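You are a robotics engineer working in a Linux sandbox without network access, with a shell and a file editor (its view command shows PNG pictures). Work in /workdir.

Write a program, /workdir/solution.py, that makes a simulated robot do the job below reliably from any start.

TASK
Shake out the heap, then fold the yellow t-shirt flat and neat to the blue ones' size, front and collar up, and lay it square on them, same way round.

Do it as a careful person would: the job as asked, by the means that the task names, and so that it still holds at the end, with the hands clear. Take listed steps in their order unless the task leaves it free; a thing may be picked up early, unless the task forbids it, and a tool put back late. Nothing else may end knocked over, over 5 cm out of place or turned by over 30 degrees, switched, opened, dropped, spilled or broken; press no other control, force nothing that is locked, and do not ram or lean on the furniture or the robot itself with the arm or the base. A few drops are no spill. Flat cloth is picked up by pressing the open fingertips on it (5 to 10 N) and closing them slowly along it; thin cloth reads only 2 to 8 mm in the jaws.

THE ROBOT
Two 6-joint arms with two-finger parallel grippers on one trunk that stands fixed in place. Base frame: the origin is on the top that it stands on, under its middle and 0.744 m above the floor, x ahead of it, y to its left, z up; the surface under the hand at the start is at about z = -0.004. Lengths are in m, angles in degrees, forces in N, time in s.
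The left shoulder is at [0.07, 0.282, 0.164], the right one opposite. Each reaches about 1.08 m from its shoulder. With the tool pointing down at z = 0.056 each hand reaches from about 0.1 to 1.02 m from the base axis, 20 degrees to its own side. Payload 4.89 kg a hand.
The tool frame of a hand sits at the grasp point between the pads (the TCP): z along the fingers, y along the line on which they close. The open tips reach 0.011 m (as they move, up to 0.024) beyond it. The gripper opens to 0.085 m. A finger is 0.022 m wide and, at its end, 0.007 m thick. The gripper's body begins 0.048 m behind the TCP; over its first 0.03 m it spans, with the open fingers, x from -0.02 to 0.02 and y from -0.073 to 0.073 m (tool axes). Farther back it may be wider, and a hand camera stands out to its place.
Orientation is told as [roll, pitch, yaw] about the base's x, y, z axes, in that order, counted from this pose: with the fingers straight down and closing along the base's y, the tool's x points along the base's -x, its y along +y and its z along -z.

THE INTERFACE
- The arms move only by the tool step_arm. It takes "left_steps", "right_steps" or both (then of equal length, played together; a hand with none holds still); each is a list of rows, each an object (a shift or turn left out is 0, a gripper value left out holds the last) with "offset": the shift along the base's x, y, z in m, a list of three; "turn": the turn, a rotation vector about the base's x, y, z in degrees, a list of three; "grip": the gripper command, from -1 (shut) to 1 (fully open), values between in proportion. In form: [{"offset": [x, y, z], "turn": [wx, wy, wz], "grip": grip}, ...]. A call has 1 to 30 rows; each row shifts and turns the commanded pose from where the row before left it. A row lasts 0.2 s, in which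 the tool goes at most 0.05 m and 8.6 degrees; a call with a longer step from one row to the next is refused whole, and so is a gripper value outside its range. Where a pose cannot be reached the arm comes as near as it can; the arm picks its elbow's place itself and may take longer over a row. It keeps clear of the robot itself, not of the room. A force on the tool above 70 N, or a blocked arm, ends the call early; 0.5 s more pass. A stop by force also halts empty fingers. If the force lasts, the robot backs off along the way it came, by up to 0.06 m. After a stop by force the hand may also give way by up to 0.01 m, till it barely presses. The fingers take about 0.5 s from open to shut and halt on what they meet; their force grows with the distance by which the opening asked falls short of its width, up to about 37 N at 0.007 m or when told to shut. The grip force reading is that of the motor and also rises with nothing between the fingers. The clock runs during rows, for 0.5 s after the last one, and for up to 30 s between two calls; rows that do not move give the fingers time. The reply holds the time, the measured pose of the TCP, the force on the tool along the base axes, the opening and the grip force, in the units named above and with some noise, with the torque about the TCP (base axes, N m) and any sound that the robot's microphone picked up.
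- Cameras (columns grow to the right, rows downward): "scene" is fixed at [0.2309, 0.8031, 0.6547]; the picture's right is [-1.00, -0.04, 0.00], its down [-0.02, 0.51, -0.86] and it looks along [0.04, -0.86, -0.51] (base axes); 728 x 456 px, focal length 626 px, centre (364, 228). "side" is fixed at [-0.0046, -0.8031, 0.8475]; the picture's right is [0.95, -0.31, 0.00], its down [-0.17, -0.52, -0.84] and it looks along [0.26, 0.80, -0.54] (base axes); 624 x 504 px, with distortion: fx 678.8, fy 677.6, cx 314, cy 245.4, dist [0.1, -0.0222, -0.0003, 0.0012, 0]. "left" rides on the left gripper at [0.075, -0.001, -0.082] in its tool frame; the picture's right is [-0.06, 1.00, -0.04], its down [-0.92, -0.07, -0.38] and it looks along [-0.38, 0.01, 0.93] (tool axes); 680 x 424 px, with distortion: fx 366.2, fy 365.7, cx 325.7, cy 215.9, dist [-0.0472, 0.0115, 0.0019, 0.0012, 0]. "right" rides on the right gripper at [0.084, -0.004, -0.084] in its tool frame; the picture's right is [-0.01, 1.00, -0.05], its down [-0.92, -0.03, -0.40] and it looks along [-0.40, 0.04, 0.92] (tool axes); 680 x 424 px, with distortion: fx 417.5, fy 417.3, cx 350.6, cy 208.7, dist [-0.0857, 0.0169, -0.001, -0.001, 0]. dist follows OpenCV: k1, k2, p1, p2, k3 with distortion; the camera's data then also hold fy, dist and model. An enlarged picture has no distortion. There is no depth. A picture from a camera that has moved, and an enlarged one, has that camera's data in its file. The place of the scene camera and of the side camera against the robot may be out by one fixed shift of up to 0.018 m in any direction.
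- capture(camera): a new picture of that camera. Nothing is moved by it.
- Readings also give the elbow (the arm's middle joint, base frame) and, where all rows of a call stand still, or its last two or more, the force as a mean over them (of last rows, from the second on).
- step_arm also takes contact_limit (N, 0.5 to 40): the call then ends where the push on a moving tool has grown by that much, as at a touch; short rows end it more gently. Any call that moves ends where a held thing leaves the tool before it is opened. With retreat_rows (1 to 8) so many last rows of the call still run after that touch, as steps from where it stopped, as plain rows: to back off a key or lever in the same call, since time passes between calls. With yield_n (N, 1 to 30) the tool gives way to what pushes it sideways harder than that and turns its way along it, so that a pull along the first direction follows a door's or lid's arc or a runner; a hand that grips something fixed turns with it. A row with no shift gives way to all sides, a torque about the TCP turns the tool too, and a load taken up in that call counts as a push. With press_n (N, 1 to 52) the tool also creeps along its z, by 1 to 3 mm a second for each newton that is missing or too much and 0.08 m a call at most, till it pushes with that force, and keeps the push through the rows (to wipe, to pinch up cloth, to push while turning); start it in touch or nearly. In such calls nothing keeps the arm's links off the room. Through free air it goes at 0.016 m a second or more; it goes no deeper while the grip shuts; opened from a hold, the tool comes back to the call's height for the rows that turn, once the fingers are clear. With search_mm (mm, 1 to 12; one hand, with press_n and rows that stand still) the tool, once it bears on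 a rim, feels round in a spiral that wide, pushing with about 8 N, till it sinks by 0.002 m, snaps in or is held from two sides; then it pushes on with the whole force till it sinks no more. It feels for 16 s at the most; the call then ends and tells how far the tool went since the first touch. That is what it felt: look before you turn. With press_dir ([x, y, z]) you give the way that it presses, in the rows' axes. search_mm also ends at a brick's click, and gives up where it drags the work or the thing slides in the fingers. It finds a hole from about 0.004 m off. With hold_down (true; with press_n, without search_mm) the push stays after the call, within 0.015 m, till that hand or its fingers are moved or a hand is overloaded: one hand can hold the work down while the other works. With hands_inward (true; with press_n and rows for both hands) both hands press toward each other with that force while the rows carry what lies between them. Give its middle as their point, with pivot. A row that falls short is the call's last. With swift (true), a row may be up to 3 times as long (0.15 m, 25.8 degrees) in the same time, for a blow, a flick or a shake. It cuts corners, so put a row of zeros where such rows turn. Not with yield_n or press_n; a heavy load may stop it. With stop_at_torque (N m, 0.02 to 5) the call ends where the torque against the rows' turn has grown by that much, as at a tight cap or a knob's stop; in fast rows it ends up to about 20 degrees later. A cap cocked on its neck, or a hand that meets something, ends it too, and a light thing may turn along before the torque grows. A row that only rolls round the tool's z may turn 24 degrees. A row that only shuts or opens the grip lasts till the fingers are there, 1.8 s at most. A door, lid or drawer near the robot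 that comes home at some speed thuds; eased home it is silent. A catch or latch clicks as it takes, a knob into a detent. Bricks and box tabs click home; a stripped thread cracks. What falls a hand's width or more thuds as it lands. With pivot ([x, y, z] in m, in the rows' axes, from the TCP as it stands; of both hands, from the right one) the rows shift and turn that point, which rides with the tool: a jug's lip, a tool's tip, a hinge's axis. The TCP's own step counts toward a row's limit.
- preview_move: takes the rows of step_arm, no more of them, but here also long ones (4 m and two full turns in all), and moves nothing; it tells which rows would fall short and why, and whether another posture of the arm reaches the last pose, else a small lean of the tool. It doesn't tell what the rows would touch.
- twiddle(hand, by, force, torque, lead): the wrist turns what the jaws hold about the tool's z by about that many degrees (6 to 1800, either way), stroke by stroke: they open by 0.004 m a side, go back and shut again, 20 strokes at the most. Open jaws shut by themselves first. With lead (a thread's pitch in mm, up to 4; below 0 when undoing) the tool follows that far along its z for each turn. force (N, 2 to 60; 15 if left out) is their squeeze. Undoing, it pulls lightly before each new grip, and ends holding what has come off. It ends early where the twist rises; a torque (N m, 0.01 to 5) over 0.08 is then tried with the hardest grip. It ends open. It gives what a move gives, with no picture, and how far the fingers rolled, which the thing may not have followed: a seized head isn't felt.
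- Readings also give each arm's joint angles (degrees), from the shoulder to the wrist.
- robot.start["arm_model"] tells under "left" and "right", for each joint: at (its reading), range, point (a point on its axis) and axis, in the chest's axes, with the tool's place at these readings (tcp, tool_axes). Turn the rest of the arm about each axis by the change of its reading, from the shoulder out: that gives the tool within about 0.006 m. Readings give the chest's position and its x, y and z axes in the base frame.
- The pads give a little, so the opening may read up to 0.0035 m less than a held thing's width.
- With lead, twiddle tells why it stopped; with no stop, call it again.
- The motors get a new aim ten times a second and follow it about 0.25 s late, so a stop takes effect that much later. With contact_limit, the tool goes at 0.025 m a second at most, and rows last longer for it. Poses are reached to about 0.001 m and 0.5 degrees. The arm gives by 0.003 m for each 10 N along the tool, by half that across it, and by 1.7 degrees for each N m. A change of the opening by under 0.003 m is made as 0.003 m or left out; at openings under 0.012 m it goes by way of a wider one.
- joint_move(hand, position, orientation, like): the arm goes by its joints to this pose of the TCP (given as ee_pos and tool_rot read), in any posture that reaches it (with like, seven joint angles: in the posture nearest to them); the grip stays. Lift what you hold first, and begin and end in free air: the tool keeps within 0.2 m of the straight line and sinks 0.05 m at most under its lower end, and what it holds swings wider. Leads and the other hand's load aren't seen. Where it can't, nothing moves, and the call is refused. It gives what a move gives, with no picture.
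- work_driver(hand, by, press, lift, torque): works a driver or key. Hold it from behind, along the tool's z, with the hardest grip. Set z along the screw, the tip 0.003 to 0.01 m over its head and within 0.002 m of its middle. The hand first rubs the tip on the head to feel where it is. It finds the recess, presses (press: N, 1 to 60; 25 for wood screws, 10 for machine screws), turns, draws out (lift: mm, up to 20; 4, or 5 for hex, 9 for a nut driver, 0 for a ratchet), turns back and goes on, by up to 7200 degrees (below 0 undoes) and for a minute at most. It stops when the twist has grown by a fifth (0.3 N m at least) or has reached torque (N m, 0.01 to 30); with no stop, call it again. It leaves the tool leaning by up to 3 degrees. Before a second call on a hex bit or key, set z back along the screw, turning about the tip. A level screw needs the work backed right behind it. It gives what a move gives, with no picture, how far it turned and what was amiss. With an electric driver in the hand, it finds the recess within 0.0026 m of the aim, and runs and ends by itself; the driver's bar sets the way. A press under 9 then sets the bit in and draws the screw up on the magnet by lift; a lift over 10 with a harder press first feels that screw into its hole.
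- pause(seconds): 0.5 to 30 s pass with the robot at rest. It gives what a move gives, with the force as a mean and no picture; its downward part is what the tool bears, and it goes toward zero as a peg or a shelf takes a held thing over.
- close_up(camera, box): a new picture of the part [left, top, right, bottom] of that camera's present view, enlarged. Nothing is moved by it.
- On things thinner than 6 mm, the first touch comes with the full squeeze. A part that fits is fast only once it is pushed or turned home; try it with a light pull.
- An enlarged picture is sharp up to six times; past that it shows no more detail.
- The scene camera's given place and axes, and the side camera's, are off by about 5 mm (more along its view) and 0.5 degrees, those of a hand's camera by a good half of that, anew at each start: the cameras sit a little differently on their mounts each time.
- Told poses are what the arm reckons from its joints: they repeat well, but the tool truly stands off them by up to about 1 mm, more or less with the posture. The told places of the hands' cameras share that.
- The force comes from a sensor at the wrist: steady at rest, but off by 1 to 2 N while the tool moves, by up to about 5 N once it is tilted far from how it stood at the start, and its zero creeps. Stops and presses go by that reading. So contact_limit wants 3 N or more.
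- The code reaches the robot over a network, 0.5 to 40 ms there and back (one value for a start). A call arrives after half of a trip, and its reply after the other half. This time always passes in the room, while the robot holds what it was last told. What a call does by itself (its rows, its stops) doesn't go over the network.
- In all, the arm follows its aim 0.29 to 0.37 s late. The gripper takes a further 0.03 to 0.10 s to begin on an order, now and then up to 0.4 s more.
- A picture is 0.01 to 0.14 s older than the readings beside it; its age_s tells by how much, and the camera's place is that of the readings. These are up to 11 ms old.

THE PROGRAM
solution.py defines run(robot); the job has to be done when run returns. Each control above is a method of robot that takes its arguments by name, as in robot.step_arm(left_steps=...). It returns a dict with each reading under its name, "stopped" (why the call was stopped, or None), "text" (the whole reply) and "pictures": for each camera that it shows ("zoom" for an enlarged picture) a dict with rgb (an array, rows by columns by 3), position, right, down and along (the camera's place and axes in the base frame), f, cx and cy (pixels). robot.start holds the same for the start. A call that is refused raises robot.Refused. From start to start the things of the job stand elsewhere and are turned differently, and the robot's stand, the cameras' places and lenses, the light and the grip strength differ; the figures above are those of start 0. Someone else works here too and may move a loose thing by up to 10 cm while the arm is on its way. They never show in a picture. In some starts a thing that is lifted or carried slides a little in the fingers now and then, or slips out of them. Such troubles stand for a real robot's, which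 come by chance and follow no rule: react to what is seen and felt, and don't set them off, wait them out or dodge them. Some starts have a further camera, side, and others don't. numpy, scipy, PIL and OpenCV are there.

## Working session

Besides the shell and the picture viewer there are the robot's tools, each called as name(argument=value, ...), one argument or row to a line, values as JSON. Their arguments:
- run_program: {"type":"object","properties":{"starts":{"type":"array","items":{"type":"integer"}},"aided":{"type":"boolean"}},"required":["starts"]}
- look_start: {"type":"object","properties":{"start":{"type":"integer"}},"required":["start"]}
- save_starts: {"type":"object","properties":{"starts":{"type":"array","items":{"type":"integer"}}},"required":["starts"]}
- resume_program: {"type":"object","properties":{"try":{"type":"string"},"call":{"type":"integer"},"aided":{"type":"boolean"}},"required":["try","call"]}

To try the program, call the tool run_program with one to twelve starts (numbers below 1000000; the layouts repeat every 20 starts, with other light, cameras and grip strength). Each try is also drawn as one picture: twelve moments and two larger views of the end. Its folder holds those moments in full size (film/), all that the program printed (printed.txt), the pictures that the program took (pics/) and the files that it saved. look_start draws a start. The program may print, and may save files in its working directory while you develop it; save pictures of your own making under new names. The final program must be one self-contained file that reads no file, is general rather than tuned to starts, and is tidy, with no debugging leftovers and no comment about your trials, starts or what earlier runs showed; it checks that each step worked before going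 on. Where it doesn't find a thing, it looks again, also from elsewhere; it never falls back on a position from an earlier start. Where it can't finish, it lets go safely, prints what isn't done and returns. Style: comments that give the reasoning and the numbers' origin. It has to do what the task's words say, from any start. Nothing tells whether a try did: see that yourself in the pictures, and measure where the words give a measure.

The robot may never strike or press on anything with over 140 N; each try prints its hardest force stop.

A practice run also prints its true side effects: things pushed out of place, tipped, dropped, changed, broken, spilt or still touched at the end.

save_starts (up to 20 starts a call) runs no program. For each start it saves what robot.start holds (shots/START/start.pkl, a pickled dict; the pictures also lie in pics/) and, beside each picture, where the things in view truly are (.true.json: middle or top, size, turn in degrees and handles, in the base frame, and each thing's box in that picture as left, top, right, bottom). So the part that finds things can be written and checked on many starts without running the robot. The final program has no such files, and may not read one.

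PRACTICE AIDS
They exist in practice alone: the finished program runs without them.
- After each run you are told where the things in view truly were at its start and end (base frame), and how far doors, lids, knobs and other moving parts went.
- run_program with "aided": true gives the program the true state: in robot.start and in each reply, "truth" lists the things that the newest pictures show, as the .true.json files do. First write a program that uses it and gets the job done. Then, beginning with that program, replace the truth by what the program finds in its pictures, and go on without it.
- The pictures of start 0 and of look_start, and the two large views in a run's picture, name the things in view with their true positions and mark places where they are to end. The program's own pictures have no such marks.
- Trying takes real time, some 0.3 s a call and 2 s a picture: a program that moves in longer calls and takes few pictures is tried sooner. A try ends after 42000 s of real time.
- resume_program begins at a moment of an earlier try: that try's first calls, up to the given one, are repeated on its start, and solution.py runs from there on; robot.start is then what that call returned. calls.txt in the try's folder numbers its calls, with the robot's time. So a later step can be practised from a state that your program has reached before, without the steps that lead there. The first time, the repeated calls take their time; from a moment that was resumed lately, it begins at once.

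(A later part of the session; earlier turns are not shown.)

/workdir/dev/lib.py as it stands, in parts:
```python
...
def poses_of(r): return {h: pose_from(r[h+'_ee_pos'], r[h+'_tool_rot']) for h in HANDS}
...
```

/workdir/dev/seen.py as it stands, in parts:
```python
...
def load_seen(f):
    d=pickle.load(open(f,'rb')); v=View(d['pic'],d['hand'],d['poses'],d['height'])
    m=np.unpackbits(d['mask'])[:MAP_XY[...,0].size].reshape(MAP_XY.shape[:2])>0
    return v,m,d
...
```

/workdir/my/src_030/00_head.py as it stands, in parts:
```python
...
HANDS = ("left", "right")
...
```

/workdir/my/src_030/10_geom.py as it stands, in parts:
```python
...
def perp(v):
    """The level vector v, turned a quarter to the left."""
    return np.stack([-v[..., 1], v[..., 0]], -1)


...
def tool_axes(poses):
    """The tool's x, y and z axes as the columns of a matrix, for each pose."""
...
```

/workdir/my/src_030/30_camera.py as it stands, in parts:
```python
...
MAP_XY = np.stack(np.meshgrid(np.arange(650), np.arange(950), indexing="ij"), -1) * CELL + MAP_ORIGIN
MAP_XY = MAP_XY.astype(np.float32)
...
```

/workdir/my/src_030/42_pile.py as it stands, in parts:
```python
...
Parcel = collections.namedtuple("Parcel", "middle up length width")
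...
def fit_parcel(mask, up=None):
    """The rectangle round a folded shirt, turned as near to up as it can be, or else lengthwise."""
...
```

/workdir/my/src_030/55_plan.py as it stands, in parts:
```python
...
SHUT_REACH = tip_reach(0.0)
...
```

```bash
cd /workdir && python3 dev/seen.py 4 0.29 1.7 runs/030_start105/seen_{075,085,094,101}* runs/030_start116/seen_{072,081,090,092}* runs/030_start110/seen_{066,075,086,093}*  runs/030_start104/seen_{064,073,080,094}*; sed -n '/>> fold/,/>> stack/p' runs/030_start105/log.txt | cut -c1-180
```

```text
[ 1324  158.0 #75] >> fold [[0.174, 0.151], [1.0, -0.03], 1.015, '<(168,)>', '<(168,)>']
[ 1328  162.2 #76]   10r swift=True l:[0.5859,0.2962,0.0691] F[0.2,0.4,0.6] o48.2 r:[0.3124,0.3413,0.0708] F[-0.1,-0.5,-0.3] o49.0
[ 1339  163.4 #77]   3r l:[0.5867,0.2962,0.0207] F[-0.7,0.2,2.2] o48.2 r:[0.3124,0.3416,0.0223] F[-0.5,-0.8,2.4] o49.0
[ 1354  164.2 #78]   1r l:[0.5867,0.2962,0.0204] F[-1.4,0.3,5.0] o48.2 r:[0.3124,0.3418,0.022] F[-0.7,-1.0,4.1] o49.0
[ 1391  165.9 #79]   5r l:[0.5859,0.2739,0.024] F[0.3,0.9,1.8] o4.0 r:[0.3113,0.3195,0.0255] F[0.0,0.4,1.5] o4.3
[ 1391  165.9 #79] == pinch True cpu 0.0
[ 1455  168.9 #80]   8r swift=True l:[0.5819,0.1543,0.0334] F[-0.3,0.3,1.2] o4.0 r:[0.3057,0.1236,0.0329] F[0.2,-0.4,-0.8] o4.3
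[ 1477  171.4 #81]   4r l:[0.5804,0.1137,0.0848] F[0.0,0.1,0.6] o40.0 r:[0.3047,0.083,0.0859] F[-0.1,-0.1,-0.7] o40.3
[ 1479  174.0 #82]   10r swift=True l:[0.2818,0.2105,0.0812] F[0.2,-0.2,0.2] o21.6 r:[0.2521,-0.1914,0.2511] F[0.6,-0.1,-0.8] o40.3
[ 1502  176.6 #83]   10r l:[0.2776,0.0756,0.1025] F[-0.1,0.0,-0.1] o22.0 r:[0.2523,-0.1915,0.2509] F[0.2,-0.1,-0.3] o40.3
[ 1504  178.7 #84]   7r swift=True l:[0.3687,0.109,0.5356] F[-0.2,1.2,0.3] o85.3 r:[0.2523,-0.1915,0.251] F[0.3,0.2,-0.4] o40.3
[ 1504  178.7 #85]   cap left fold [[0.591, 0.153, 0.014], [0.592, -0.002, -0.002], [0.224, -0.013, 0.016], [0.281, 0.085, 0.017]] [0.18, 0.144, -0.001] 0.68 0.028
[ 1507  181.8 #86]   10r swift=True l:[0.5773,-0.0084,0.0685] F[-0.4,-0.4,0.0] o47.9 r:[0.2533,-0.0437,0.0699] F[0.2,-0.2,0.4] o48.2
[ 1520  183.0 #87]   3r l:[0.5775,-0.0078,0.0205] F[-1.0,-0.8,4.0] o48.2 r:[0.2531,-0.0432,0.0218] F[-0.4,-0.6,5.0] o49.0
[ 1553  184.7 #88]   5r l:[0.5778,0.0136,0.0242] F[0.0,-0.6,0.7] o2.5 r:[0.2544,-0.022,0.0259] F[0.4,-0.5,1.3] o3.6
[ 1553  184.7 #88] == pinch True cpu 0.0
[ 1599  186.9 #89]   8r swift=True l:[0.5802,0.1086,0.0353] F[-0.5,0.1,-0.7] o2.5 r:[0.2634,0.1617,0.037] F[1.0,-1.1,-0.1] o3.6
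[ 1625  188.5 #90]   4r l:[0.5814,0.1443,0.0894] F[-0.1,-0.4,-1.3] o40.3 r:[0.2689,0.1961,0.0921] F[0.5,-0.3,-0.7] o40.3
[ 1627  191.2 #91]   6r swift=True l:[0.2791,0.078,0.0874] F[0.3,0.2,0.5] o22.3 r:[0.0595,-0.1215,0.2507] F[-0.1,-0.3,0.1] o40.3
[ 1661  194.6 #92]   10r l:[0.2822,0.2117,0.1079] F[0.2,-0.2,-0.2] o22.3 r:[0.0595,-0.1216,0.2507] F[-0.4,-0.3,0.0] o40.3
[ 1663  196.4 #93]   6r swift=True l:[0.3716,0.103,0.4555] F[-0.2,0.7,0.3] o85.3 r:[0.0594,-0.1216,0.2507] F[-0.4,-0.4,-0.1] o40.3
[ 1663  196.4 #94]   cap left fold [[0.587, 0.149, 0.013], [0.592, 0.11, 0.011], [0.237, 0.191, 0.013], [0.289, 0.138, 0.019]] [0.18, 0.149, -0.001] 0.44 0.03
[ 1664  196.4 #94] == folded_square [[0.389, 0.155], [-0.998, 0.07], 0.423, 0.164] cpu 0.0
[ 1666  199.2 #95]   8r swift=True l:[0.6035,0.2013,0.0692] F[0.1,-0.1,-0.4] o55.1 r:[0.5881,0.0603,0.071] F[-0.3,0.0,0.0] o45.7
[ 1678  200.4 #96]   3r l:[0.6035,0.2016,0.0208] F[0.2,-0.6,3.6] o55.4 r:[0.5893,0.0701,0.0245] F[-0.8,-0.4,4.1] o45.7
[ 1727  202.6 #97]   5r l:[0.5786,0.2024,0.0261] F[1.1,-0.4,2.8] o3.6 r:[0.569,0.0715,0.0273] F[0.5,-0.2,1.3] o2.5
[ 1727  202.6 #97] == pinch True cpu 0.0
[ 1798  206.3 #98]   15r swift=True l:[0.2009,0.2254,0.0461] F[-0.1,-1.2,-0.3] o3.6 r:[0.1828,0.0989,0.0471] F[-0.2,-0.1,-0.5] o2.5
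[ 1827  207.9 #99]   4r l:[0.1807,0.2215,0.0998] F[-0.2,-0.5,-0.9] o22.3 r:[0.1596,0.0905,0.1005] F[-0.2,0.1,-0.5] o22.3
[ 1832  209.6 #100]   5r swift=True l:[0.2569,0.1222,0.3761] F[0.2,0.4,0.3] o85.3 r:[0.0588,-0.1219,0.2513] F[-0.6,-0.2,-0.6] o22.3
[ 1832  209.6 #101]   cap left fold [[0.172, 0.173, 0.006], [0.163, 0.139, 0.0], [0.229, 0.193, 0.007], [0.282, 0.138, 0.016]] [0.175, 0.15, -0.002] 0.23 0.041
[ 1833  209.6 #101] == crease_area 0.0 cpu 0.0
[ 1833  209.6 #101] == folded_square [[0.272, 0.166], [-1.0, 0.017], 0.214, 0.163] cpu 0.0
[ 1833  209.6 #101] == fold ['<(650, 950)>', [[0.272, 0.166], [-1.0, 0.017], 0.214, 0.163]] cpu 1.7
[ 1833  209.6 #101] >> stack [[0.272, 0.166], [-1.0, 0.017], 0.214, 0.163]
```

View /workdir/my/m.png

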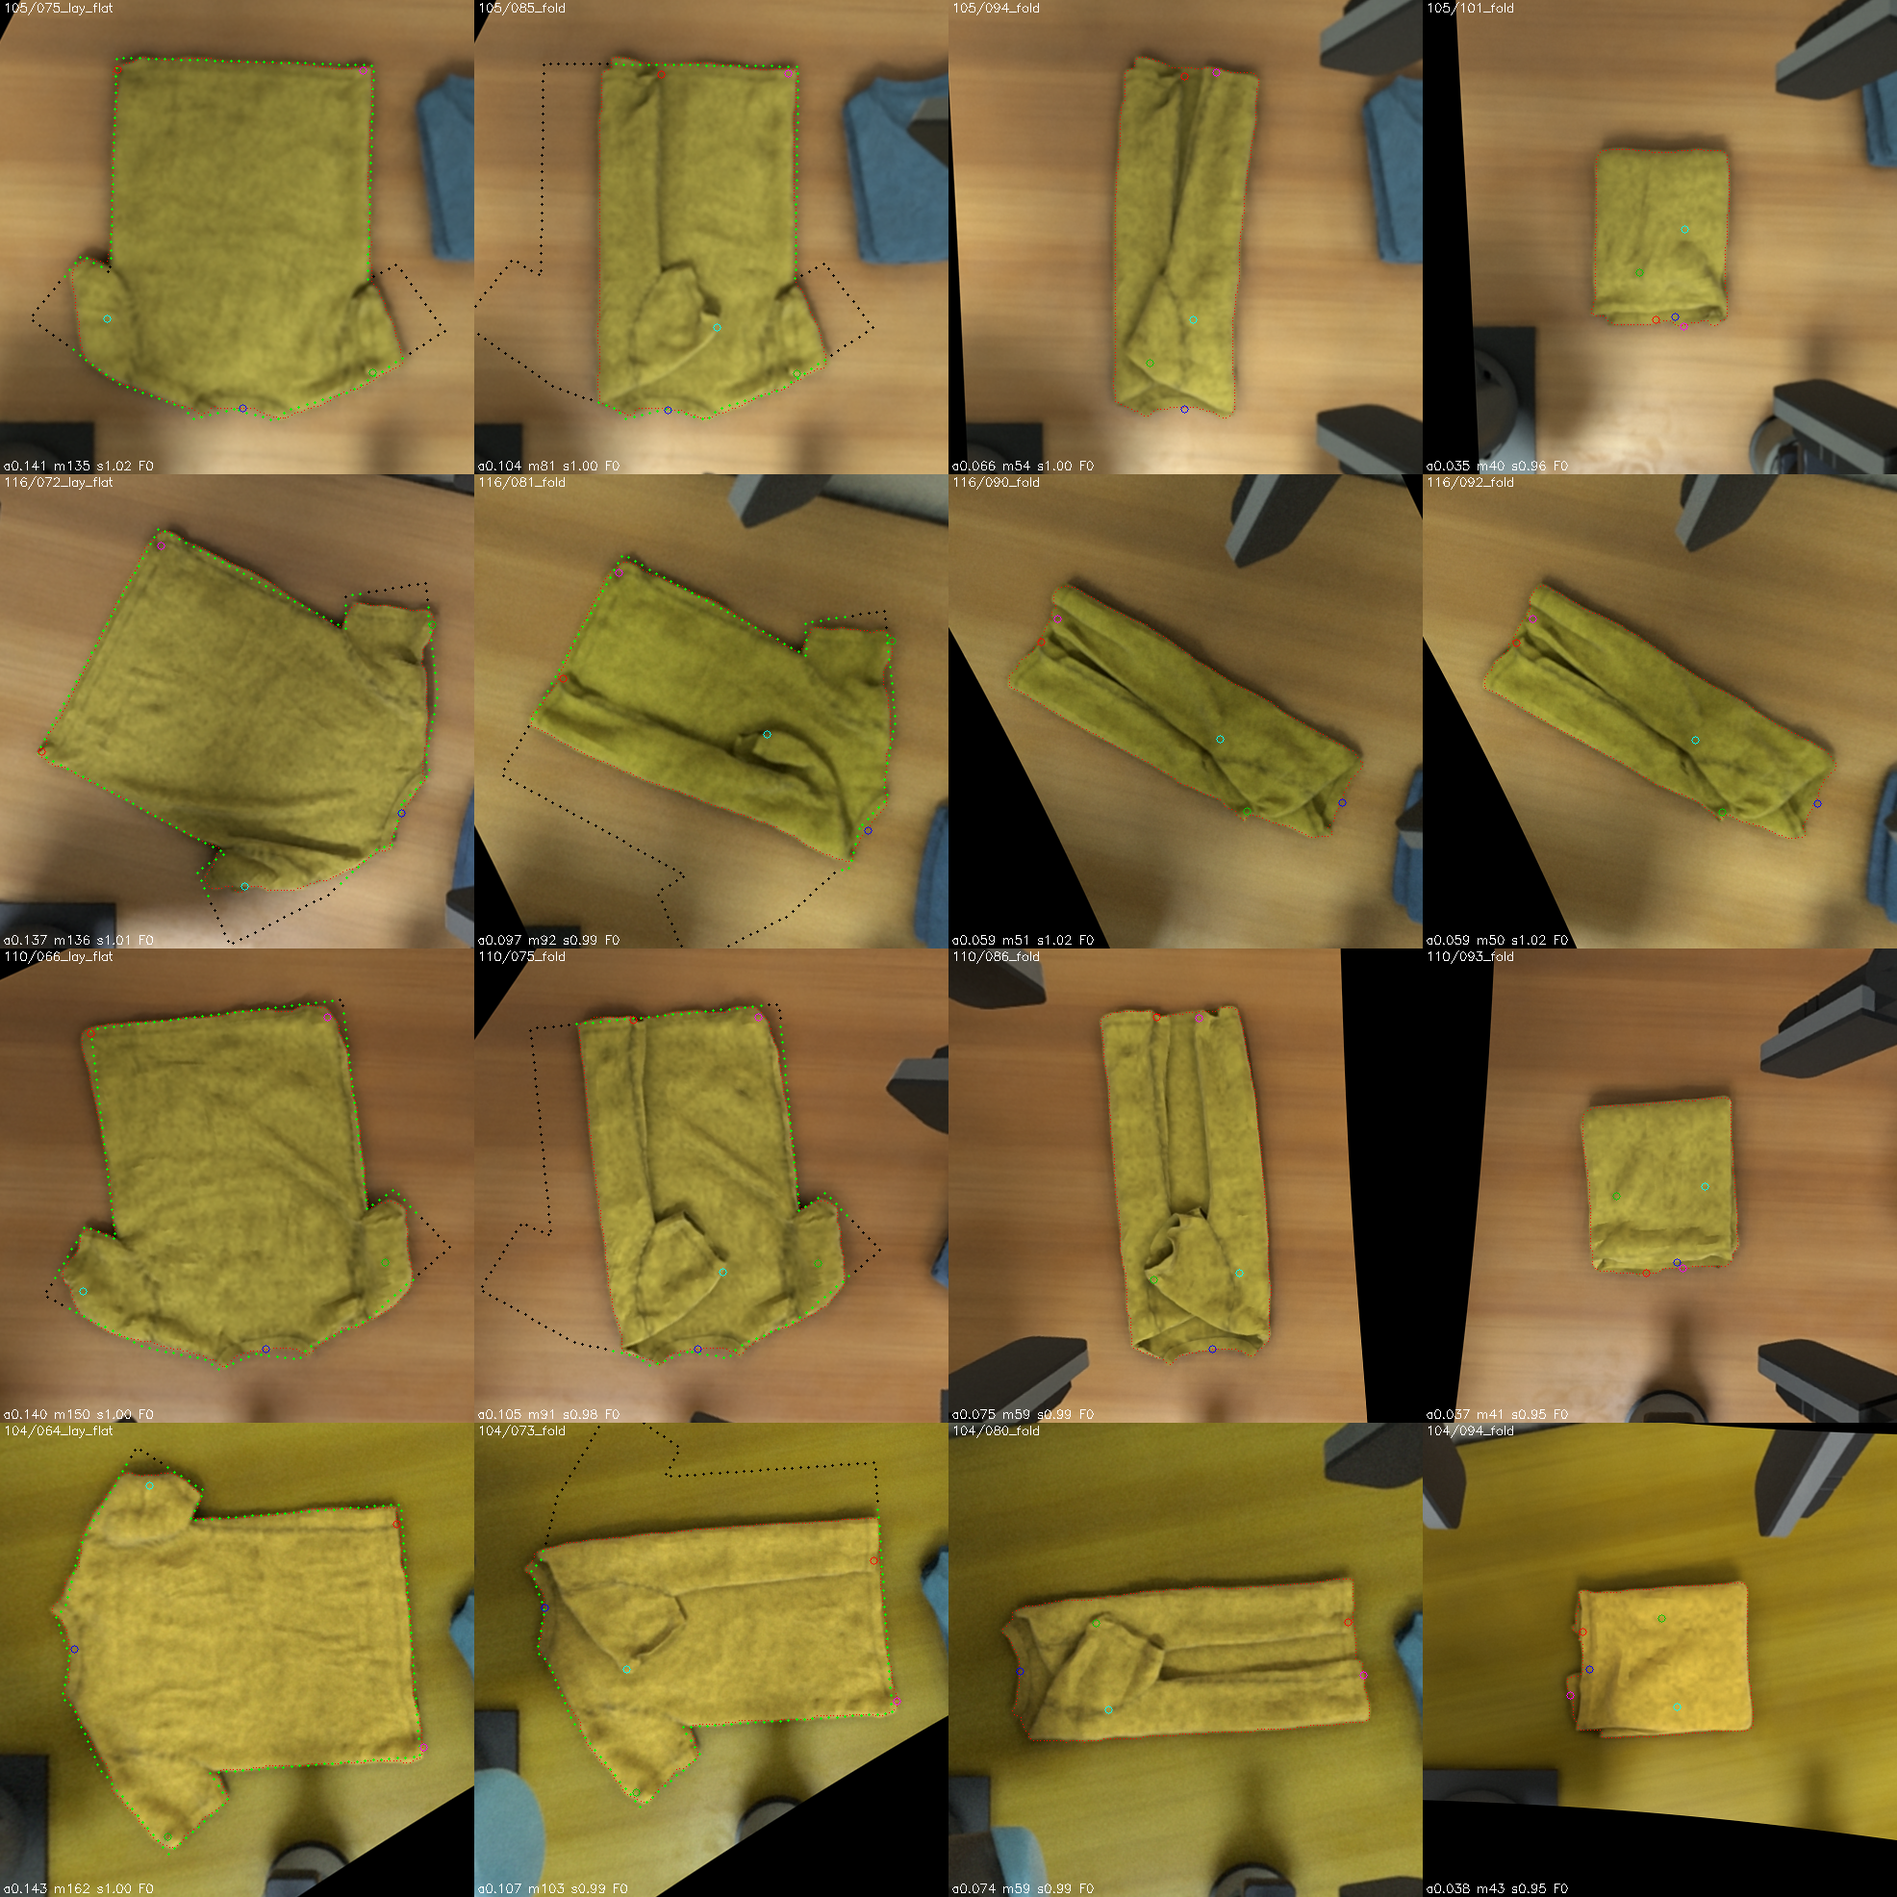

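```bash
cd /workdir && python3 dev/t33.py runs/030_start1* | grep -v 'pile true' | cut -c1-220
```

```text
030_start101/seen_167_ 17.5 turn 119 bites [0.034 0.034] parcel 0.218 0.183 neck [0.097 0.012] hem [0.104 0.11 ] held [[-0.075  0.071]
 [-0.075 -0.071]]
    l side [0 0 0 0 0 0 0 0 0 0] ahead [  0 -10 -10 -10 -31 -19 -19 -19 -19 -19] tips [-0.074 -0.071 -0.1   -0.071] [0.056 0.052]
    r side [-19 -19 -10 -10 -10 -10 -10 -10 -10 -10] ahead [19 10 19 19  0 10 10 10 10 10] tips [-0.074  0.071 -0.1    0.071] [0.056 0.052]
030_start104/seen_109_ 34.8 turn 106 bites [0.036 0.036] parcel 0.22 0.182 neck [0.087 0.006] hem [0.094 0.112] held [[-0.076  0.07 ]
 [-0.076 -0.07 ]]
    r side [  0   0   0   0   0   0   0 -10 -19 -19] ahead [ 10  10   0   0   0   0 -10   0  31  31] tips [-0.075 -0.07  -0.1   -0.07 ] [0.056 0.052]
    l side [-10 -10 -10 -10 -10 -10 -10 -10 -31 -31] ahead [  0   0   0   0   0   0 -10  31  45  45] tips [-0.075  0.07  -0.1    0.07 ] [0.056 0.052]Traceback (most recent call last):
  File "/workdir/dev/t33.py", line 11, in <module>
    print(f[5:27],round(plan.cost,1),'turn',round(tr[0,-1,3]-tr[0,0,3]),'bites',np.round(2*np.linalg.norm(tr[:,1,:2]-tr[:,0,:2],axis=1)-0.016,3),'parcel',round(parcel.length,3),round(parcel.width,3),'neck',(t['neck'][:2]-parcel.middle)@bx,'hem',(np.array(t['own_corners'])[:2,:2]-parcel.middle)@bx[:,0],'held',(tr[:,1,:2]-parcel.middle)@bx)
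                        ^^^^^^^^^
AttributeError: 'NoneType' object has no attribute 'cost'
```

```bash
cd /workdir && cat > dev/t41.py <<'E'
# neck and hem relative to the two hands' bar, through the stacking stages
exec(open('/workdir/dev/seen.py').read().split("if __name__")[0])
np.set_printoptions(precision=0)
for run in sorted(sys.argv[1:]):
    S=sorted(glob.glob(f'{run}/cap_*stage.pkl'))
    if not S: continue
    print(run)
    Y=[f for f in sorted(glob.glob(f'{run}/seen_*yellow_fold*'))]; v,m,d=load_seen(Y[-1]); t=d['truth']['shirt']; P=Parcel(*d['pile'])
    p=fit_parcel(m,np.array(t['neck'][:2])-MAP_XY[m].mean(0)); bx=np.array([p.up,-perp(p.up)]).T; o=p.middle-p.length/2*p.up
    print('   table  neck',1000*(t['neck'][:2]-o)@bx,'hem',(1000*(np.array(t['own_corners'])[:2,:2]-o)@bx).ravel(),'cuffs',(1000*(np.array(t['own_corners'])[2:,:2]-o)@bx).ravel())
    for f in S:
        d=pickle.load(open(f,'rb')); ps=poses_of(d['last']); T=[x for x in d['truth'] if 'yellow' in x['name']]
        tips=np.array([ps[h][:3]+SHUT_REACH*tool_axes(ps[h])[:,2] for h in HANDS])
        A=np.array([[*P.up,0],[*perp(P.up),0],[0,0,1]]).T; o=np.append(P.middle-P.length/2*P.up,0)
        r=lambda x:(1000*(np.array(x)-o)@A).ravel()
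        print('  ',f[22:25],'tips',r(tips),[d['last'][h+'_opening'] for h in HANDS],*(['neck',r(T[0]['neck']),'hem',r(T[0]['own_corners'][:2]),'cuffs',r(T[0]['own_corners'][2:])] if T else []))
E
python3 dev/t41.py runs/030_start1*
```

```text
runs/030_start101
   table  neck [206. -12.] hem [213.   7. 219. -44.] cuffs [103.  57.  99. -70.]
   161 tips [244. -70. 260. 243.  71. 259.] [0.0073, 0.0067] neck [285. -20.  67.] hem [234.  29.  65. 248. -56.  68.] cuffs [245.  52. 168. 269. -71. 165.]
   163 tips [ 30. -69.  52.  29.  71.  54.] [0.0073, 0.0067] neck [213.  -3.  40.] hem [204.  49.  42. 205. -45.  43.] cuffs [104.  59.  43. 125. -61.  58.]
   165 tips [ -5. -70. 100.   9.  76. 101.] [0.0605, 0.0597] neck [215.  -5.  38.] hem [206.  47.  39. 208. -46.  42.] cuffs [108.  58.  44. 128. -62.  60.]
runs/030_start104
   table  neck [197.  -6.] hem [204.  40. 222. -37.] cuffs [106.  52.  92. -57.]
   103 tips [222.  81. 258. 240. -61. 254.] [0.0053, 0.0069] neck [247.   1.  71.] hem [205.  58.  74. 220. -41.  58.] cuffs [217.  57. 153. 238. -49. 170.]
   105 tips [  9.  56.  57.  27. -85.  54.] [0.0053, 0.0063] neck [185.  -9.  41.] hem [156.  60.  35. 190. -49.  40.] cuffs [ 92.  40.  40.  95. -68.  45.]
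   107 tips [  2.  70.  97.  16. -77.  99.] [0.0601, 0.0604] neck [189.  -9.  40.] hem [159.  60.  35. 193. -49.  38.] cuffs [ 95.  41.  39. 100. -67.  48.]
runs/030_start105
   table  neck [204. -18.] hem [207.   5. 216. -29.] cuffs [151.  26.  97. -28.]
   108 tips [246.  64. 257. 243. -60. 258.] [0.0061, 0.0068] neck [248. -19.  63.] hem [215.  12.  77. 215. -41.  72.] cuffs [239.  28. 115. 238. -22. 168.]
   110 tips [ 38.  67.  55.  33. -56.  56.] [0.0061, 0.0068] neck [214. -17.  39.] hem [186.  13.  52. 187. -42.  43.] cuffs [167.  30.  60. 120. -24.  49.]
   112 tips [ 11.  73. 102.   8. -61. 102.] [0.0601, 0.0598] neck [218. -17.  38.] hem [187.  12.  50. 190. -41.  42.] cuffs [170.  30.  60. 122. -24.  49.]
runs/030_start106
   table  neck [203.  -2.] hem [216.  47. 211. -33.] cuffs [105.  67.  85. -33.]
   094 tips [255.  76. 260. 254. -78. 264.] [0.0077, 0.0063] neck [265.   0.  72.] hem [247.  48.  70. 248. -47.  82.] cuffs [247.  64. 173. 267. -32. 182.]
   096 tips [ 42.  75.  56.  40. -80.  60.] [0.0077, 0.0063] neck [215.   2.  59.] hem [207.  52.  62. 200. -51.  55.] cuffs [122.  58.  49. 119. -30.  60.]
   098 tips [ 22.  75. 103.  25. -85. 108.] [0.0605, 0.0605] neck [219.   3.  50.] hem [211.  51.  58. 203. -51.  51.] cuffs [124.  58.  49. 123. -30.  60.]
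runs/030_start108
   table  neck [196.  11.] hem [216.  28. 212. -17.] cuffs [ 97.  57. 110. -70.]
   099 tips [238.  53. 255. 233. -80. 253.] [0.0065, 0.0061] neck [249.  -2.  60.] hem [217.  32.  63. 218. -40.  70.] cuffs [235.  39. 150. 234. -83. 137.]
   101 tips [ 28.  57.  54.  24. -75.  53.] [0.0065, 0.0061] neck [203.   2.  35.] hem [185.  38.  33. 176. -36.  42.] cuffs [116.  39.  47. 130. -79.  47.]
   103 tips [  7.  63. 100.   8. -80. 101.] [0.0605, 0.0598] neck [205.   2.  34.] hem [186.  37.  33. 178. -37.  41.] cuffs [119.  39.  48. 134. -80.  47.]
runs/030_start110
   table  neck [198. -13.] hem [207.  26. 204. -20.] cuffs [111.  56. 107. -53.]
   100 tips [240.  70. 255. 236. -72. 250.] [0.006, 0.0068] neck [259. -10.  65.] hem [226.  33.  73. 215. -28.  78.] cuffs [240.  55. 151. 240. -52. 148.]
   102 tips [ 39.  74.  60.  35. -68.  58.] [0.0052, 0.0068] neck [208. -19.  42.] hem [176.  33.  51. 175. -32.  47.] cuffs [119.  54.  52. 129. -56.  57.]
   104 tips [ 29.  79. 108.  20. -67. 106.] [0.0604, 0.06] neck [212. -21.  41.] hem [179.  32.  49. 178. -33.  47.] cuffs [123.  53.  52. 134. -56.  57.]
runs/030_start111
   table  neck [196.   3.] hem [204.  14. 218. -38.] cuffs [109.  39.  97. -50.]
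   102 tips [240.  65. 255. 238. -71. 253.] [0.0068, 0.0048] neck [232.   7.  63.] hem [209.  27.  73. 201. -70.  63.] cuffs [234.  34. 138. 243. -44. 152.]
   104 tips [ 30.  68.  51.  28. -67.  51.] [0.0068, 0.0048] neck [209.   2.  37.] hem [181.  26.  40. 189. -73.  40.] cuffs [137.  32.  51. 124. -43.  57.]
   106 tips [  5.  69.  97.   3. -72.  96.] [0.06, 0.0596] neck [212.   2.  36.] hem [183.  25.  40. 191. -73.  39.] cuffs [139.  31.  51. 128. -43.  57.]
runs/030_start112
   table  neck [198. -12.] hem [221.  15. 219. -45.] cuffs [ 93.  49.  88. -49.]
   110 tips [254.  65. 264. 254. -79. 260.] [0.0067, 0.0067] neck [273. -16.  70.] hem [239.  35.  64. 230. -66.  67.] cuffs [253.  44. 175. 253. -57. 174.]
   112 tips [ 40.  67.  55.  38. -77.  52.] [0.0067, 0.0067] neck [219. -15.  47.] hem [215.  43.  50. 204. -66.  45.] cuffs [115.  43.  47. 119. -58.  48.]
   114 tips [ 15.  73. 100.  14. -77.  98.] [0.06, 0.0595] neck [220. -14.  43.] hem [217.  44.  48. 205. -66.  42.] cuffs [116.  44.  48. 121. -57.  49.]
runs/030_start115
   table  neck [190.  -6.] hem [206.  26. 211. -40.] cuffs [101.  51. 113. -27.]
   098 tips [234.  63. 261. 233. -80. 263.] [0.0064, 0.006] neck [259.  -7.  81.] hem [226.  39.  81. 223. -62.  75.] cuffs [235.  41. 158. 236. -36. 155.]
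   100 tips [ 21.  65.  58.  19. -77.  56.] [0.0064, 0.006] neck [189.   2.  41.] hem [177.  49.  50. 183. -52.  47.] cuffs [109.  43.  55. 121. -31.  49.]
   102 tips [  5.  71. 106.  -6. -77. 101.] [0.0604, 0.06] neck [192.   1.  41.] hem [179.  49.  49. 185. -52.  46.] cuffs [111.  43.  55. 122. -32.  49.]
runs/030_start116
   table  neck [193.  -3.] hem [228.  45. 223. -40.] cuffs [ 98.  63.  96. -51.]
   171 tips [261.  66. 270. 260. -76. 269.] [0.0064, 0.0072] neck [280.  -3.  89.] hem [270.  55.  65. 244. -71.  71.] cuffs [271.  36. 152. 274. -53. 172.]
   173 tips [ 42.  64.  56.  42. -78.  56.] [0.0064, 0.0072] neck [208. -10.  42.] hem [224.  55.  40. 217. -90.  41.] cuffs [146.  29.  49. 129. -55.  48.]
   175 tips [ 11.  69. 102.  22. -74. 103.] [0.0605, 0.0601] neck [210. -10.  42.] hem [225.  55.  40. 219. -88.  40.] cuffs [147.  29.  49. 132. -54.  47.]
```

```bash
cd /workdir && cat dev/e14.py; ls runs | sed -n '/023/,$p' | tr '\n' ' '; for r in runs/02[4-9]*; do echo $r; grep -n 'def side_holds\|def sleeve_hold\|def plan_tips\|^RES' $r/solution.py; done
```

```text
def side_holds(shirt, side, mask):
    out = side * perp(shirt.down)
    rims = on_shirt(shirt, np.array([HEM - [0.02, 0], CUFF]) * [1, side])
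    rim = outline(mask)
    rims = [rim_near(mask, rims[0], out), rim_near(mask, rim[rim @ out > (rim @ out).max() - 0.012].mean(0), out)]
    return [Hold(rim, out, BITE) for rim in rims]
def drag_tracks(shirt, side, way, tz, mask):
    out = []
    for hold in side_holds(shirt, side, mask):
        tr = pinch_poses(hold, tz)
        for ahead, up, lean in ((0.0, 0.025, 0), (way - 0.01, 0.02, 25), (way, 0.012, 30), (way + 0.7 * BITE, 0.01, 30)):
            tr.append(pose(held_point(hold) + ahead * hold.out, tz + up, tr[0][3], lean * hold.out))
        out.append(tr)
    return np.array(out)
def dev_run(robot):
    b = setup(robot, '023_start92', 55)
    v, mask = b.find_the_shirt(); shirt = fit_shirt(mask)
    for side in (-1, 1):
        plan = plan_tracks(b.room, drag_tracks(shirt, side, 0.09, b.room.table_z, mask), b.stance)
        robot.log('plan', side, plan and plan.cost)
        if plan and b.pinch(plan):
            b.finish(plan, 3, FOLD_ROW)
        v, mask = b.find_the_shirt(); shirt = fit_shirt(mask)
023_start80 023_start81 023_start82 023_start83 023_start84 023_start87 023_start88 023_start89 023_start92 023_start94 023_start96 023_start99 024_start92 025_start92 026_start92 027_start92 028_start92 029_start92 030_start101 030_start103 030_start104 030_start105 030_start106 030_start108 030_start110 030_start111 030_start112 030_start113 030_start115 030_start116 runs/024_start92
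1677:def plan_tips(b, tips, opening):
runs/025_start92
1677:def plan_tips(b, tips, opening):
runs/026_start92
1728:RES=('023_start92',55)
runs/027_start92
1737:RES=('023_start92',55)
runs/028_start92
1732:RES=('023_start92',55)
runs/029_start92
1729:RES=('023_start92',55)
```

```bash
cd /workdir && grep -l 'def side_holds\|def sleeve_hold\|def drag_tracks' runs/*/solution.py; ls runs | tr '\n' ' '; cat dev/e12.py dev/e13.py dev/e15.py; ls -la dev/e1[2-7].py
```

```text
runs/017_start78/solution.py
runs/018_start78/solution.py
runs/020_start78/solution.py
runs/021_start78/solution.py
002_start1 003_start0 004_start13 004_start15 004_start5 004_start9 005_start0 005_start13 005_start15 005_start17 005_start19 005_start25 005_start33 005_start35 005_start45 005_start5 005_start53 005_start6 006_start1 006_start10 006_start11 006_start12 006_start14 006_start16 006_start2 006_start3 006_start4 006_start7 006_start8 006_start9 007_start45 008_start45 009_start45 010_start45 011_start45 012_start45 013_start45 014_start60 014_start61 014_start64 014_start65 014_start66 014_start68 014_start73 014_start74 014_start75 014_start77 014_start78 014_start79 015_start0 015_start10 015_start11 015_start12 015_start13 015_start15 015_start17 015_start2 015_start5 015_start6 015_start7 015_start9 016_start78 017_start78 018_start78 019_start78 020_start78 021_start78 022_start78 023_start80 023_start81 023_start82 023_start83 023_start84 023_start87 023_start88 023_start89 023_start92 023_start94 023_start96 023_start99 024_start92 025_start92 026_start92 027_start92 028_start92 029_start92 030_start101 030_start103 030_start104 030_start105 030_start106 030_start108 030_start110 030_start111 030_start112 030_start113 030_start115 030_start116 def sleeve_hold(shirt, side, mask, back=0.022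, bite=0.022):
    a, c = on_shirt(shirt, np.array([SHOULDER, CUFF]) * [1, side]); r = unit(c - a); out = side * perp(r)
    end = rim_near(mask, (a + c) / 2 - 0.012 * out, r, 0.08)
    return Hold(rim_near(mask, end - (0.008 + back) * r, out), out, bite), r, (end - a) @ r
def untuck_track(hold, r, tz, way, side):
    track = pinch_poses(hold, tz); p = held_point(hold)
    for dr, do, z, lr, lo, yaw in way: track.append(pose(p + dr * r + do * hold.out, tz + z, track[0][3] - side * yaw, lr * r + lo * hold.out))
    return np.array(track)
WAYS = {1: [(-0.005, -0.03, 0.085, -30, 0, 0), (-0.04, 0, 0.008, -30, 15, 0), (-0.04, 0.012, 0.008, -30, 15, 0)],
        -1: [(-0.015, -0.025, 0.085, -30, 0, 50), (-0.015, -0.005, 0.02, -30, 15, 40), (-0.01, 0, 0.008, -30, 15, 0), (-0.01, 0.012, 0.008, -30, 15, 0)]}
def cuff_track(shirt, side, mask, tz):
    a, c = on_shirt(shirt, np.array([SHOULDER, CUFF]) * [1, side]); out = side * perp(shirt.down)
    rim = outline(mask); far = rim @ out
    hold = Hold(rim_near(mask, rim[far > far.max() - 0.006].mean(0), out), out, 0.024)
    track = pinch_poses(hold, tz); end = c - 0.014 * out; yaw = track[0][3]
    return np.array(track + [pose((held_point(hold) + end) / 2, tz + 0.04, yaw, 15 * out), pose(end, tz + 0.008, yaw, 30 * out), pose(end + 0.016 * out, tz + 0.008, yaw, 30 * out)])
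def dev_run(robot):
    b = setup(robot, '014_start78', 70)
    v, mask = b.find_the_shirt(); shirt = fit_shirt(mask)
    for side in (1, -1):
        hold, r, end = sleeve_hold(shirt, side, mask); robot.log(side, hold, end)
        plan = b.planned([untuck_track(hold, r, b.room.table_z, WAYS[side], side)]); h = plan.hands[0]
        b.pinch(plan)
        b.follow(plan.stances[3:4], FOLD_ROW); robot.snap(f'up', h)
        b.finish(plan, 4, FOLD_ROW); robot.tag = 'after'
    v, mask = b.find_the_shirt(); shirt = fit_shirt(mask)
    plan = b.planned([cuff_track(shirt, side, mask, b.room.table_z) for side in (1, -1)])
    b.pinch(plan); b.finish(plan, 3, FOLD_ROW); b.find_the_shirt()
def sleeve_hold(shirt, side, mask, most):
    a, c = on_shirt(shirt, np.array([SHOULDER, CUFF]) * [1, side]); r = unit(c - a); out = side * perp(r)
    end = (rim_near(mask, (a + c) / 2 - 0.012 * out, r, 0.08) - a) @ r
    return Hold(rim_near(mask, a + min(most, end - 0.024) * r, out), out, 0.024), end
def by_shoulders(b, robot, mask, shirt, most, yaw, lean, wider):
    tz = b.room.table_z
    holds, ends = zip(*[sleeve_hold(shirt, side, mask, most) for side in (-1, 1)]); robot.log(ends)
    mid = np.mean([held_point(h) for h in holds], 0); hanging = 0.2; ahead = -shirt.down
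    width = np.linalg.norm(held_point(holds[0]) - held_point(holds[1]))
    stops = [(mid - 0.21 * ahead, 0.21, 0), (mid - 0.09 * ahead, 0.1, 15), (mid, 0.014, 25), (mid + 0.015 * ahead, 0.012, 30), (mid + 0.035 * ahead, 0.01, 30)]
    tr = np.delete(carrying_tracks(holds, tz, ahead, stops, width + wider), [2, 3, 4], 1)
    tr[0, 2:-2, 3] += yaw; tr[1, 2:-2, 3] -= yaw
    tr[0, 2:-2, 4:] -= lean * perp(ahead); tr[1, 2:-2, 4:] += lean * perp(ahead)
    plan = b.planned(tr); robot.log(np.round(plan.stances, 2).reshape(-1, 12).tolist()[3:6])
    b.pinch(plan); b.follow(plan.stances[3:4], CARRY_ROW); robot.snap('mid', *HANDS)
    b.finish(plan, 4, LAY_ROW)
def dev_run(robot):
    b = setup(robot, '014_start78', 70)
    v, mask = b.find_the_shirt(); shirt = fit_shirt(mask)
    for a in ((0.036, 45, 0, 0.0), (0.036, 45, 25, 0.0), (0.03, 75, 0, 0.0)):
        by_shoulders(b, robot, mask, shirt, *a)
        v, mask = b.find_the_shirt(); shirt = fit_shirt(mask)
def plan_tips(b, tips, opening):
    """one hand, upright or leaning sideways, through these tip poses"""
    best = None
    for lean in (0, 12, -12, 24, -24, 36, -36):
        for hand in HANDS:
            for turn in (-360, -180, 0, 180, 360):
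                t = np.array(tips); t[:, 3] += turn; t[:, 4:] = lean * direction(t[0, 3])
                p = from_tips(t); p[:, :3] += (SHUT_REACH - tip_reach(opening)) * tool_axes(p)[..., 2]
                gap = b.room.arm_clearance(hand, blend([p[0], *p]))[1].min()
                if gap < MARGIN: continue
                st = with_idle_hand(b.room, hand, p, b.stance)
                if st is not None and (best is None or gap > best[0]): best = (gap, hand, st)
        if best: return best[1:]
def touch(b, hand, st, force):
    b.follow([backed_off(st, [hand], 0, 0.03)]); f0 = b.upward_forces()
    b.follow([backed_off(st, [hand], 0, u) for u in (0.012, 0.004, 0.004)]); dz = 0.004
    for _ in range(5):
        f = (b.upward_forces() - f0)[HANDS.index(hand)]
        if f > force - 1: break
        dz -= 0.0003 * (force - max(f, 0)) + 0.001 * (f < 1); b.follow([backed_off(st, [hand], 0, dz)] * 2)
    return dz
def gather(b, robot, shirt, side):
    tz = b.room.table_z; out = side * perp(shirt.down); yaw = heading(out) - 90
    p = on_shirt(shirt, [0.09, side * 0.15]) - 0.0425 * out
    hand, st = plan_tips(b, [pose(p, tz + 0.05, yaw), pose(p, tz, yaw), pose(p - 0.0425 * out, tz, yaw)], 0.085)
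    b.travel(st[0], 0.11, {hand: 0.085}); dz = touch(b, hand, st[1], 5)
    ops = np.array([0.085, 0.08, 0.074, 0.066, 0.056, 0.044, 0.03, 0.014, 0.014])
    way = [backed_off(st[1] + (st[2] - st[1]) * (1 - o / 0.085), [hand], (tip_reach(o) - tip_reach(0.085)), dz) for o in ops]
    b.play(way, {hand: ops}); robot.snap('mid', hand, 'scene')
    b.play(way[::-1], {hand: ops[::-1]}); b.follow(st[:1])
def slide(b, robot, shirt, side, way=0.09, opening=0.07):
    tz = b.room.table_z; out = side * perp(shirt.down); yaw = heading(shirt.down) - 90
    p = on_shirt(shirt, [0.09, side * 0.14])
    hand, st = plan_tips(b, [pose(p, tz + 0.05, yaw), pose(p, tz, yaw), pose(p - way * out, tz, yaw)], opening)
    b.travel(st[0], 0.11, {hand: opening}); dz = touch(b, hand, st[1], 4)
    b.follow([backed_off(st[2], [hand], 0, dz)], (0.02, 8)); robot.snap('mid', hand, 'scene')
    b.follow([backed_off(st[1], [hand], 0, dz)], (0.02, 8)); b.follow(st[:1])
def dev_run(robot):
    b = setup(robot, '023_start92', 55)
    v, mask = b.find_the_shirt(); shirt = fit_shirt(mask)
    for side, f in ((-1, slide), (1, gather)):
        f(b, robot, shirt, side)
        v, mask = b.find_the_shirt(); shirt = fit_shirt(mask)
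-rw-r--r-- 1 agent agent 2069 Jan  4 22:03 dev/e12.py
-rw-r--r-- 1 agent agent 1550 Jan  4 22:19 dev/e13.py
-rw-r--r-- 1 agent agent 1174 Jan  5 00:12 dev/e14.py
-rw-r--r-- 1 agent agent 2672 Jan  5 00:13 dev/e15.py
-rw-r--r-- 1 agent agent 1776 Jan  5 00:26 dev/e16.py
-rw-r--r-- 1 agent agent  281 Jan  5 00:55 dev/e17.py
```

```bash
cd /workdir && python3 dev/t40.py runs/023_start* | cut -c1-170 | grep -A1 runs | grep -v '^--'; python3 dev/ends.py runs/023_start*
```

```text
runs/023_start80 pile w/2 87 size 0.992
   077_ l  | 149 216 149 156 159 | 143 192 157 153 154 | neck [ 2. -7.] hem [ 413.  153.  400. -147.] cuffs [ 134. -137.  113.  202.] z 31
runs/023_start80 pile w/2 87 size 0.993
   140_ r  | 151 202 154 156 155 | 184 198 155 154 151 | neck [3. 2.] hem [ 410.  160.  405. -139.] cuffs [  79. -158.  138.  170.] z 33
runs/023_start81 pile w/2 85 size 0.995
   057_ l  | 170 210 157 146 162 | 144 200 157 154 149 | neck [-1. -2.] hem [ 412.  167.  405. -123.] cuffs [ 150. -169.  101.  177.] z 34
runs/023_start81 pile w/2 85 size 1.007
   106_ r  | 164 206 160 153 164 | 162 200 161 159 156 | neck [ 0. -1.] hem [ 407.  158.  411. -140.] cuffs [ 118. -180.  111.  157.] z 32
runs/023_start82 pile w/2 87 size 0.982
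   059_ l  | 164 201 156 151 146 | 163 231 153 147 153 | neck [3. 3.] hem [ 407.  132.  395. -142.] cuffs [ 101. -221.   77.  182.] z 37
runs/023_start82 pile w/2 87 size 0.993
   150_ l  | 163 205 151 155 157 | 187 201 156 153 154 | neck [  4. -10.] hem [ 417.  155.  410. -152.] cuffs [ 104. -190.  104.  187.] z 30
runs/023_start83 pile w/2 87 size 1.025
   068_ r  | 162 251 160 159 158 | 161 243 159 160 163 | neck [ 6. 12.] hem [ 425.  158.  411. -141.] cuffs [  89. -231.   93.  237.] z 25
runs/023_start83 pile w/2 89 size 1.017
   141_ r  | 154 202 161 164 164 | 166 209 162 161 159 | neck [11. -9.] hem [ 416.  153.  408. -137.] cuffs [  98. -177.  106.  174.] z 35
runs/023_start84 pile w/2 86 size 0.993
   068_ l  | 161 215 164 159 155 | 163 186 155 159 164 | neck [ 3. 10.] hem [ 414.  141.  404. -158.] cuffs [ 108. -158.   99.  183.] z 30
runs/023_start87 pile w/2 87 size 0.983
   057_ r  | 169 202 156 152 147 | 151 224 153 148 159 | neck [-1.  8.] hem [ 405.  129.  412. -152.] cuffs [  95. -215.  125.  142.] z 30
runs/023_start88 pile w/2 88 size 1.007
   081_ l  | 142 182 158 163 165 | 146 201 156 159 160 | neck [ 6. -4.] hem [ 405.  150.  409. -146.] cuffs [  93. -161.   59.  175.] z 36
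runs/023_start89 pile w/2 87 size 1.001
   055_ l  | 162 243 162 164 161 | 151 244 160 158 155 | neck [4. 9.] hem [ 423.  142.  417. -142.] cuffs [  93. -224.   97.  233.] z 26
runs/023_start89 pile w/2 87 size 1.017
   129_ l  | 154 226 157 161 161 | 173 244 160 157 158 | neck [5. 4.] hem [ 411.  154.  412. -139.] cuffs [  90. -229.  112.  223.] z 28
runs/023_start92 pile w/2 86 size 1.025
   055_ l  | 167 211 164 164 161 | 165 220 163 163 165 | neck [5. 9.] hem [ 418.  162.  425. -146.] cuffs [ 111. -176.  114.  183.] z 34
runs/023_start94 pile w/2 86 size 1.013
   068_ l  | 143 183 159 157 158 | 168 210 157 156 160 | neck [-1. -2.] hem [ 412.  148.  422. -151.] cuffs [  98. -185.  136.  121.] z 27
runs/023_start96 pile w/2 85 size 1.011
   055_ l  | 167 213 162 159 154 | 151 218 160 157 161 | neck [ 3. -4.] hem [ 423.  139.  425. -152.] cuffs [  98. -189.   76.  178.] z 36
runs/023_start99 pile w/2 84 size 0.99
   077_ l  | 164 216 155 158 157 | 171 185 159 158 159 | neck [ 6. -4.] hem [ 410.  145.  389. -140.] cuffs [ 110. -145.   93.  193.] z 32
023_start80/seen_171_y mid [-0.005 -0.008] turn 1.5 dsize [0.004 0.006] corner 0.014 fill 0.96 print [-0.123 -0.014] thick 0.039 neck [ 0.097 -0.001] hem [0.083 0.064] cen [-0.018 -0.011]
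023_start81/seen_151_y mid [0.019 0.001] turn -2.5 dsize [0.002 0.039] corner 0.025 fill 0.9 print [-0.136 -0.026] thick 0.037 neck [ 0.119 -0.042] hem [0.105 0.11 ] cen [ 0.014 -0.009]
023_start82/seen_097_y mid [ 0.011 -0.014] turn -2.5 dsize [0.011 0.027] corner 0.032 fill 0.94 print [-0.133 -0.005] thick 0.035 neck [ 0.12  -0.013] hem [0.087 0.085] cen [-0.004 -0.007]
023_start82/seen_181_y mid [-0.007 -0.001] turn -2.0 dsize [0.005 0.01 ] corner 0.013 fill 0.94 print [-0.129 -0.006] thick 0.039 neck [ 0.097 -0.005] hem [0.089 0.083] cen [-0.015  0.003]
023_start83/seen_099_y mid [-0.001 -0.008] turn 3.0 dsize [0.012 0.032] corner 0.029 fill 0.92 print [-0.163 -0.018] thick 0.035 neck [0.103 0.002] hem [0.083 0.087] cen [-0.016 -0.003]
023_start83/seen_172_y mid [ 0.007 -0.009] turn 3.5 dsize [0.004 0.034] corner 0.033 fill 0.91 print [-0.135 -0.016] thick 0.034 neck [ 0.104 -0.001] hem [0.092 0.092] cen [-0.006  0.001]
023_start87/seen_088_y mid [0.003 0.003] turn 3.0 dsize [0.019 0.004] corner 0.017 fill 0.94 print [-0.136 -0.013] thick 0.046 neck [0.115 0.013] hem [0.056 0.081] cen [-0.013  0.005]
023_start89/seen_160_y mid [-0.002  0.002] turn 0.5 dsize [0.006 0.012] corner 0.008 fill 0.97 print [-0.14  -0.017] thick 0.033 neck [0.101 0.002] hem [0.09  0.083] cen [-0.011  0.005]
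023_start92/seen_093_y mid [-0.008  0.006] turn 6.0 dsize [ 0.007 -0.002] corner 0.02 fill 0.95 print [-0.151 -0.013] thick 0.044 neck [0.095 0.032] hem [0.08 0.08] cen [-0.025  0.007]
023_start94/seen_099_y mid [ 0.005 -0.003] turn -1.5 dsize [ 0.014 -0.001] corner 0.015 fill 0.98 print [-0.141 -0.022] thick 0.039 neck [ 0.109 -0.012] hem [0.087 0.095] cen [-0.01   0.001]
023_start96/seen_086_y mid [-0.001  0.003] turn 1.0 dsize [ 0.011 -0.001] corner 0.008 fill 0.95 print [-0.151 -0.011] thick 0.037 neck [0.107 0.003] hem [0.077 0.084] cen [-0.017  0.004]
023_start99/seen_108_y mid [0.005 0.   ] turn -0.5 dsize [ 0.011 -0.006] corner 0.012 fill 0.95 print [-0.128 -0.01 ] thick 0.043 neck [0.109 0.005] hem [0.093 0.052] cen [-0.006  0.   ]
```

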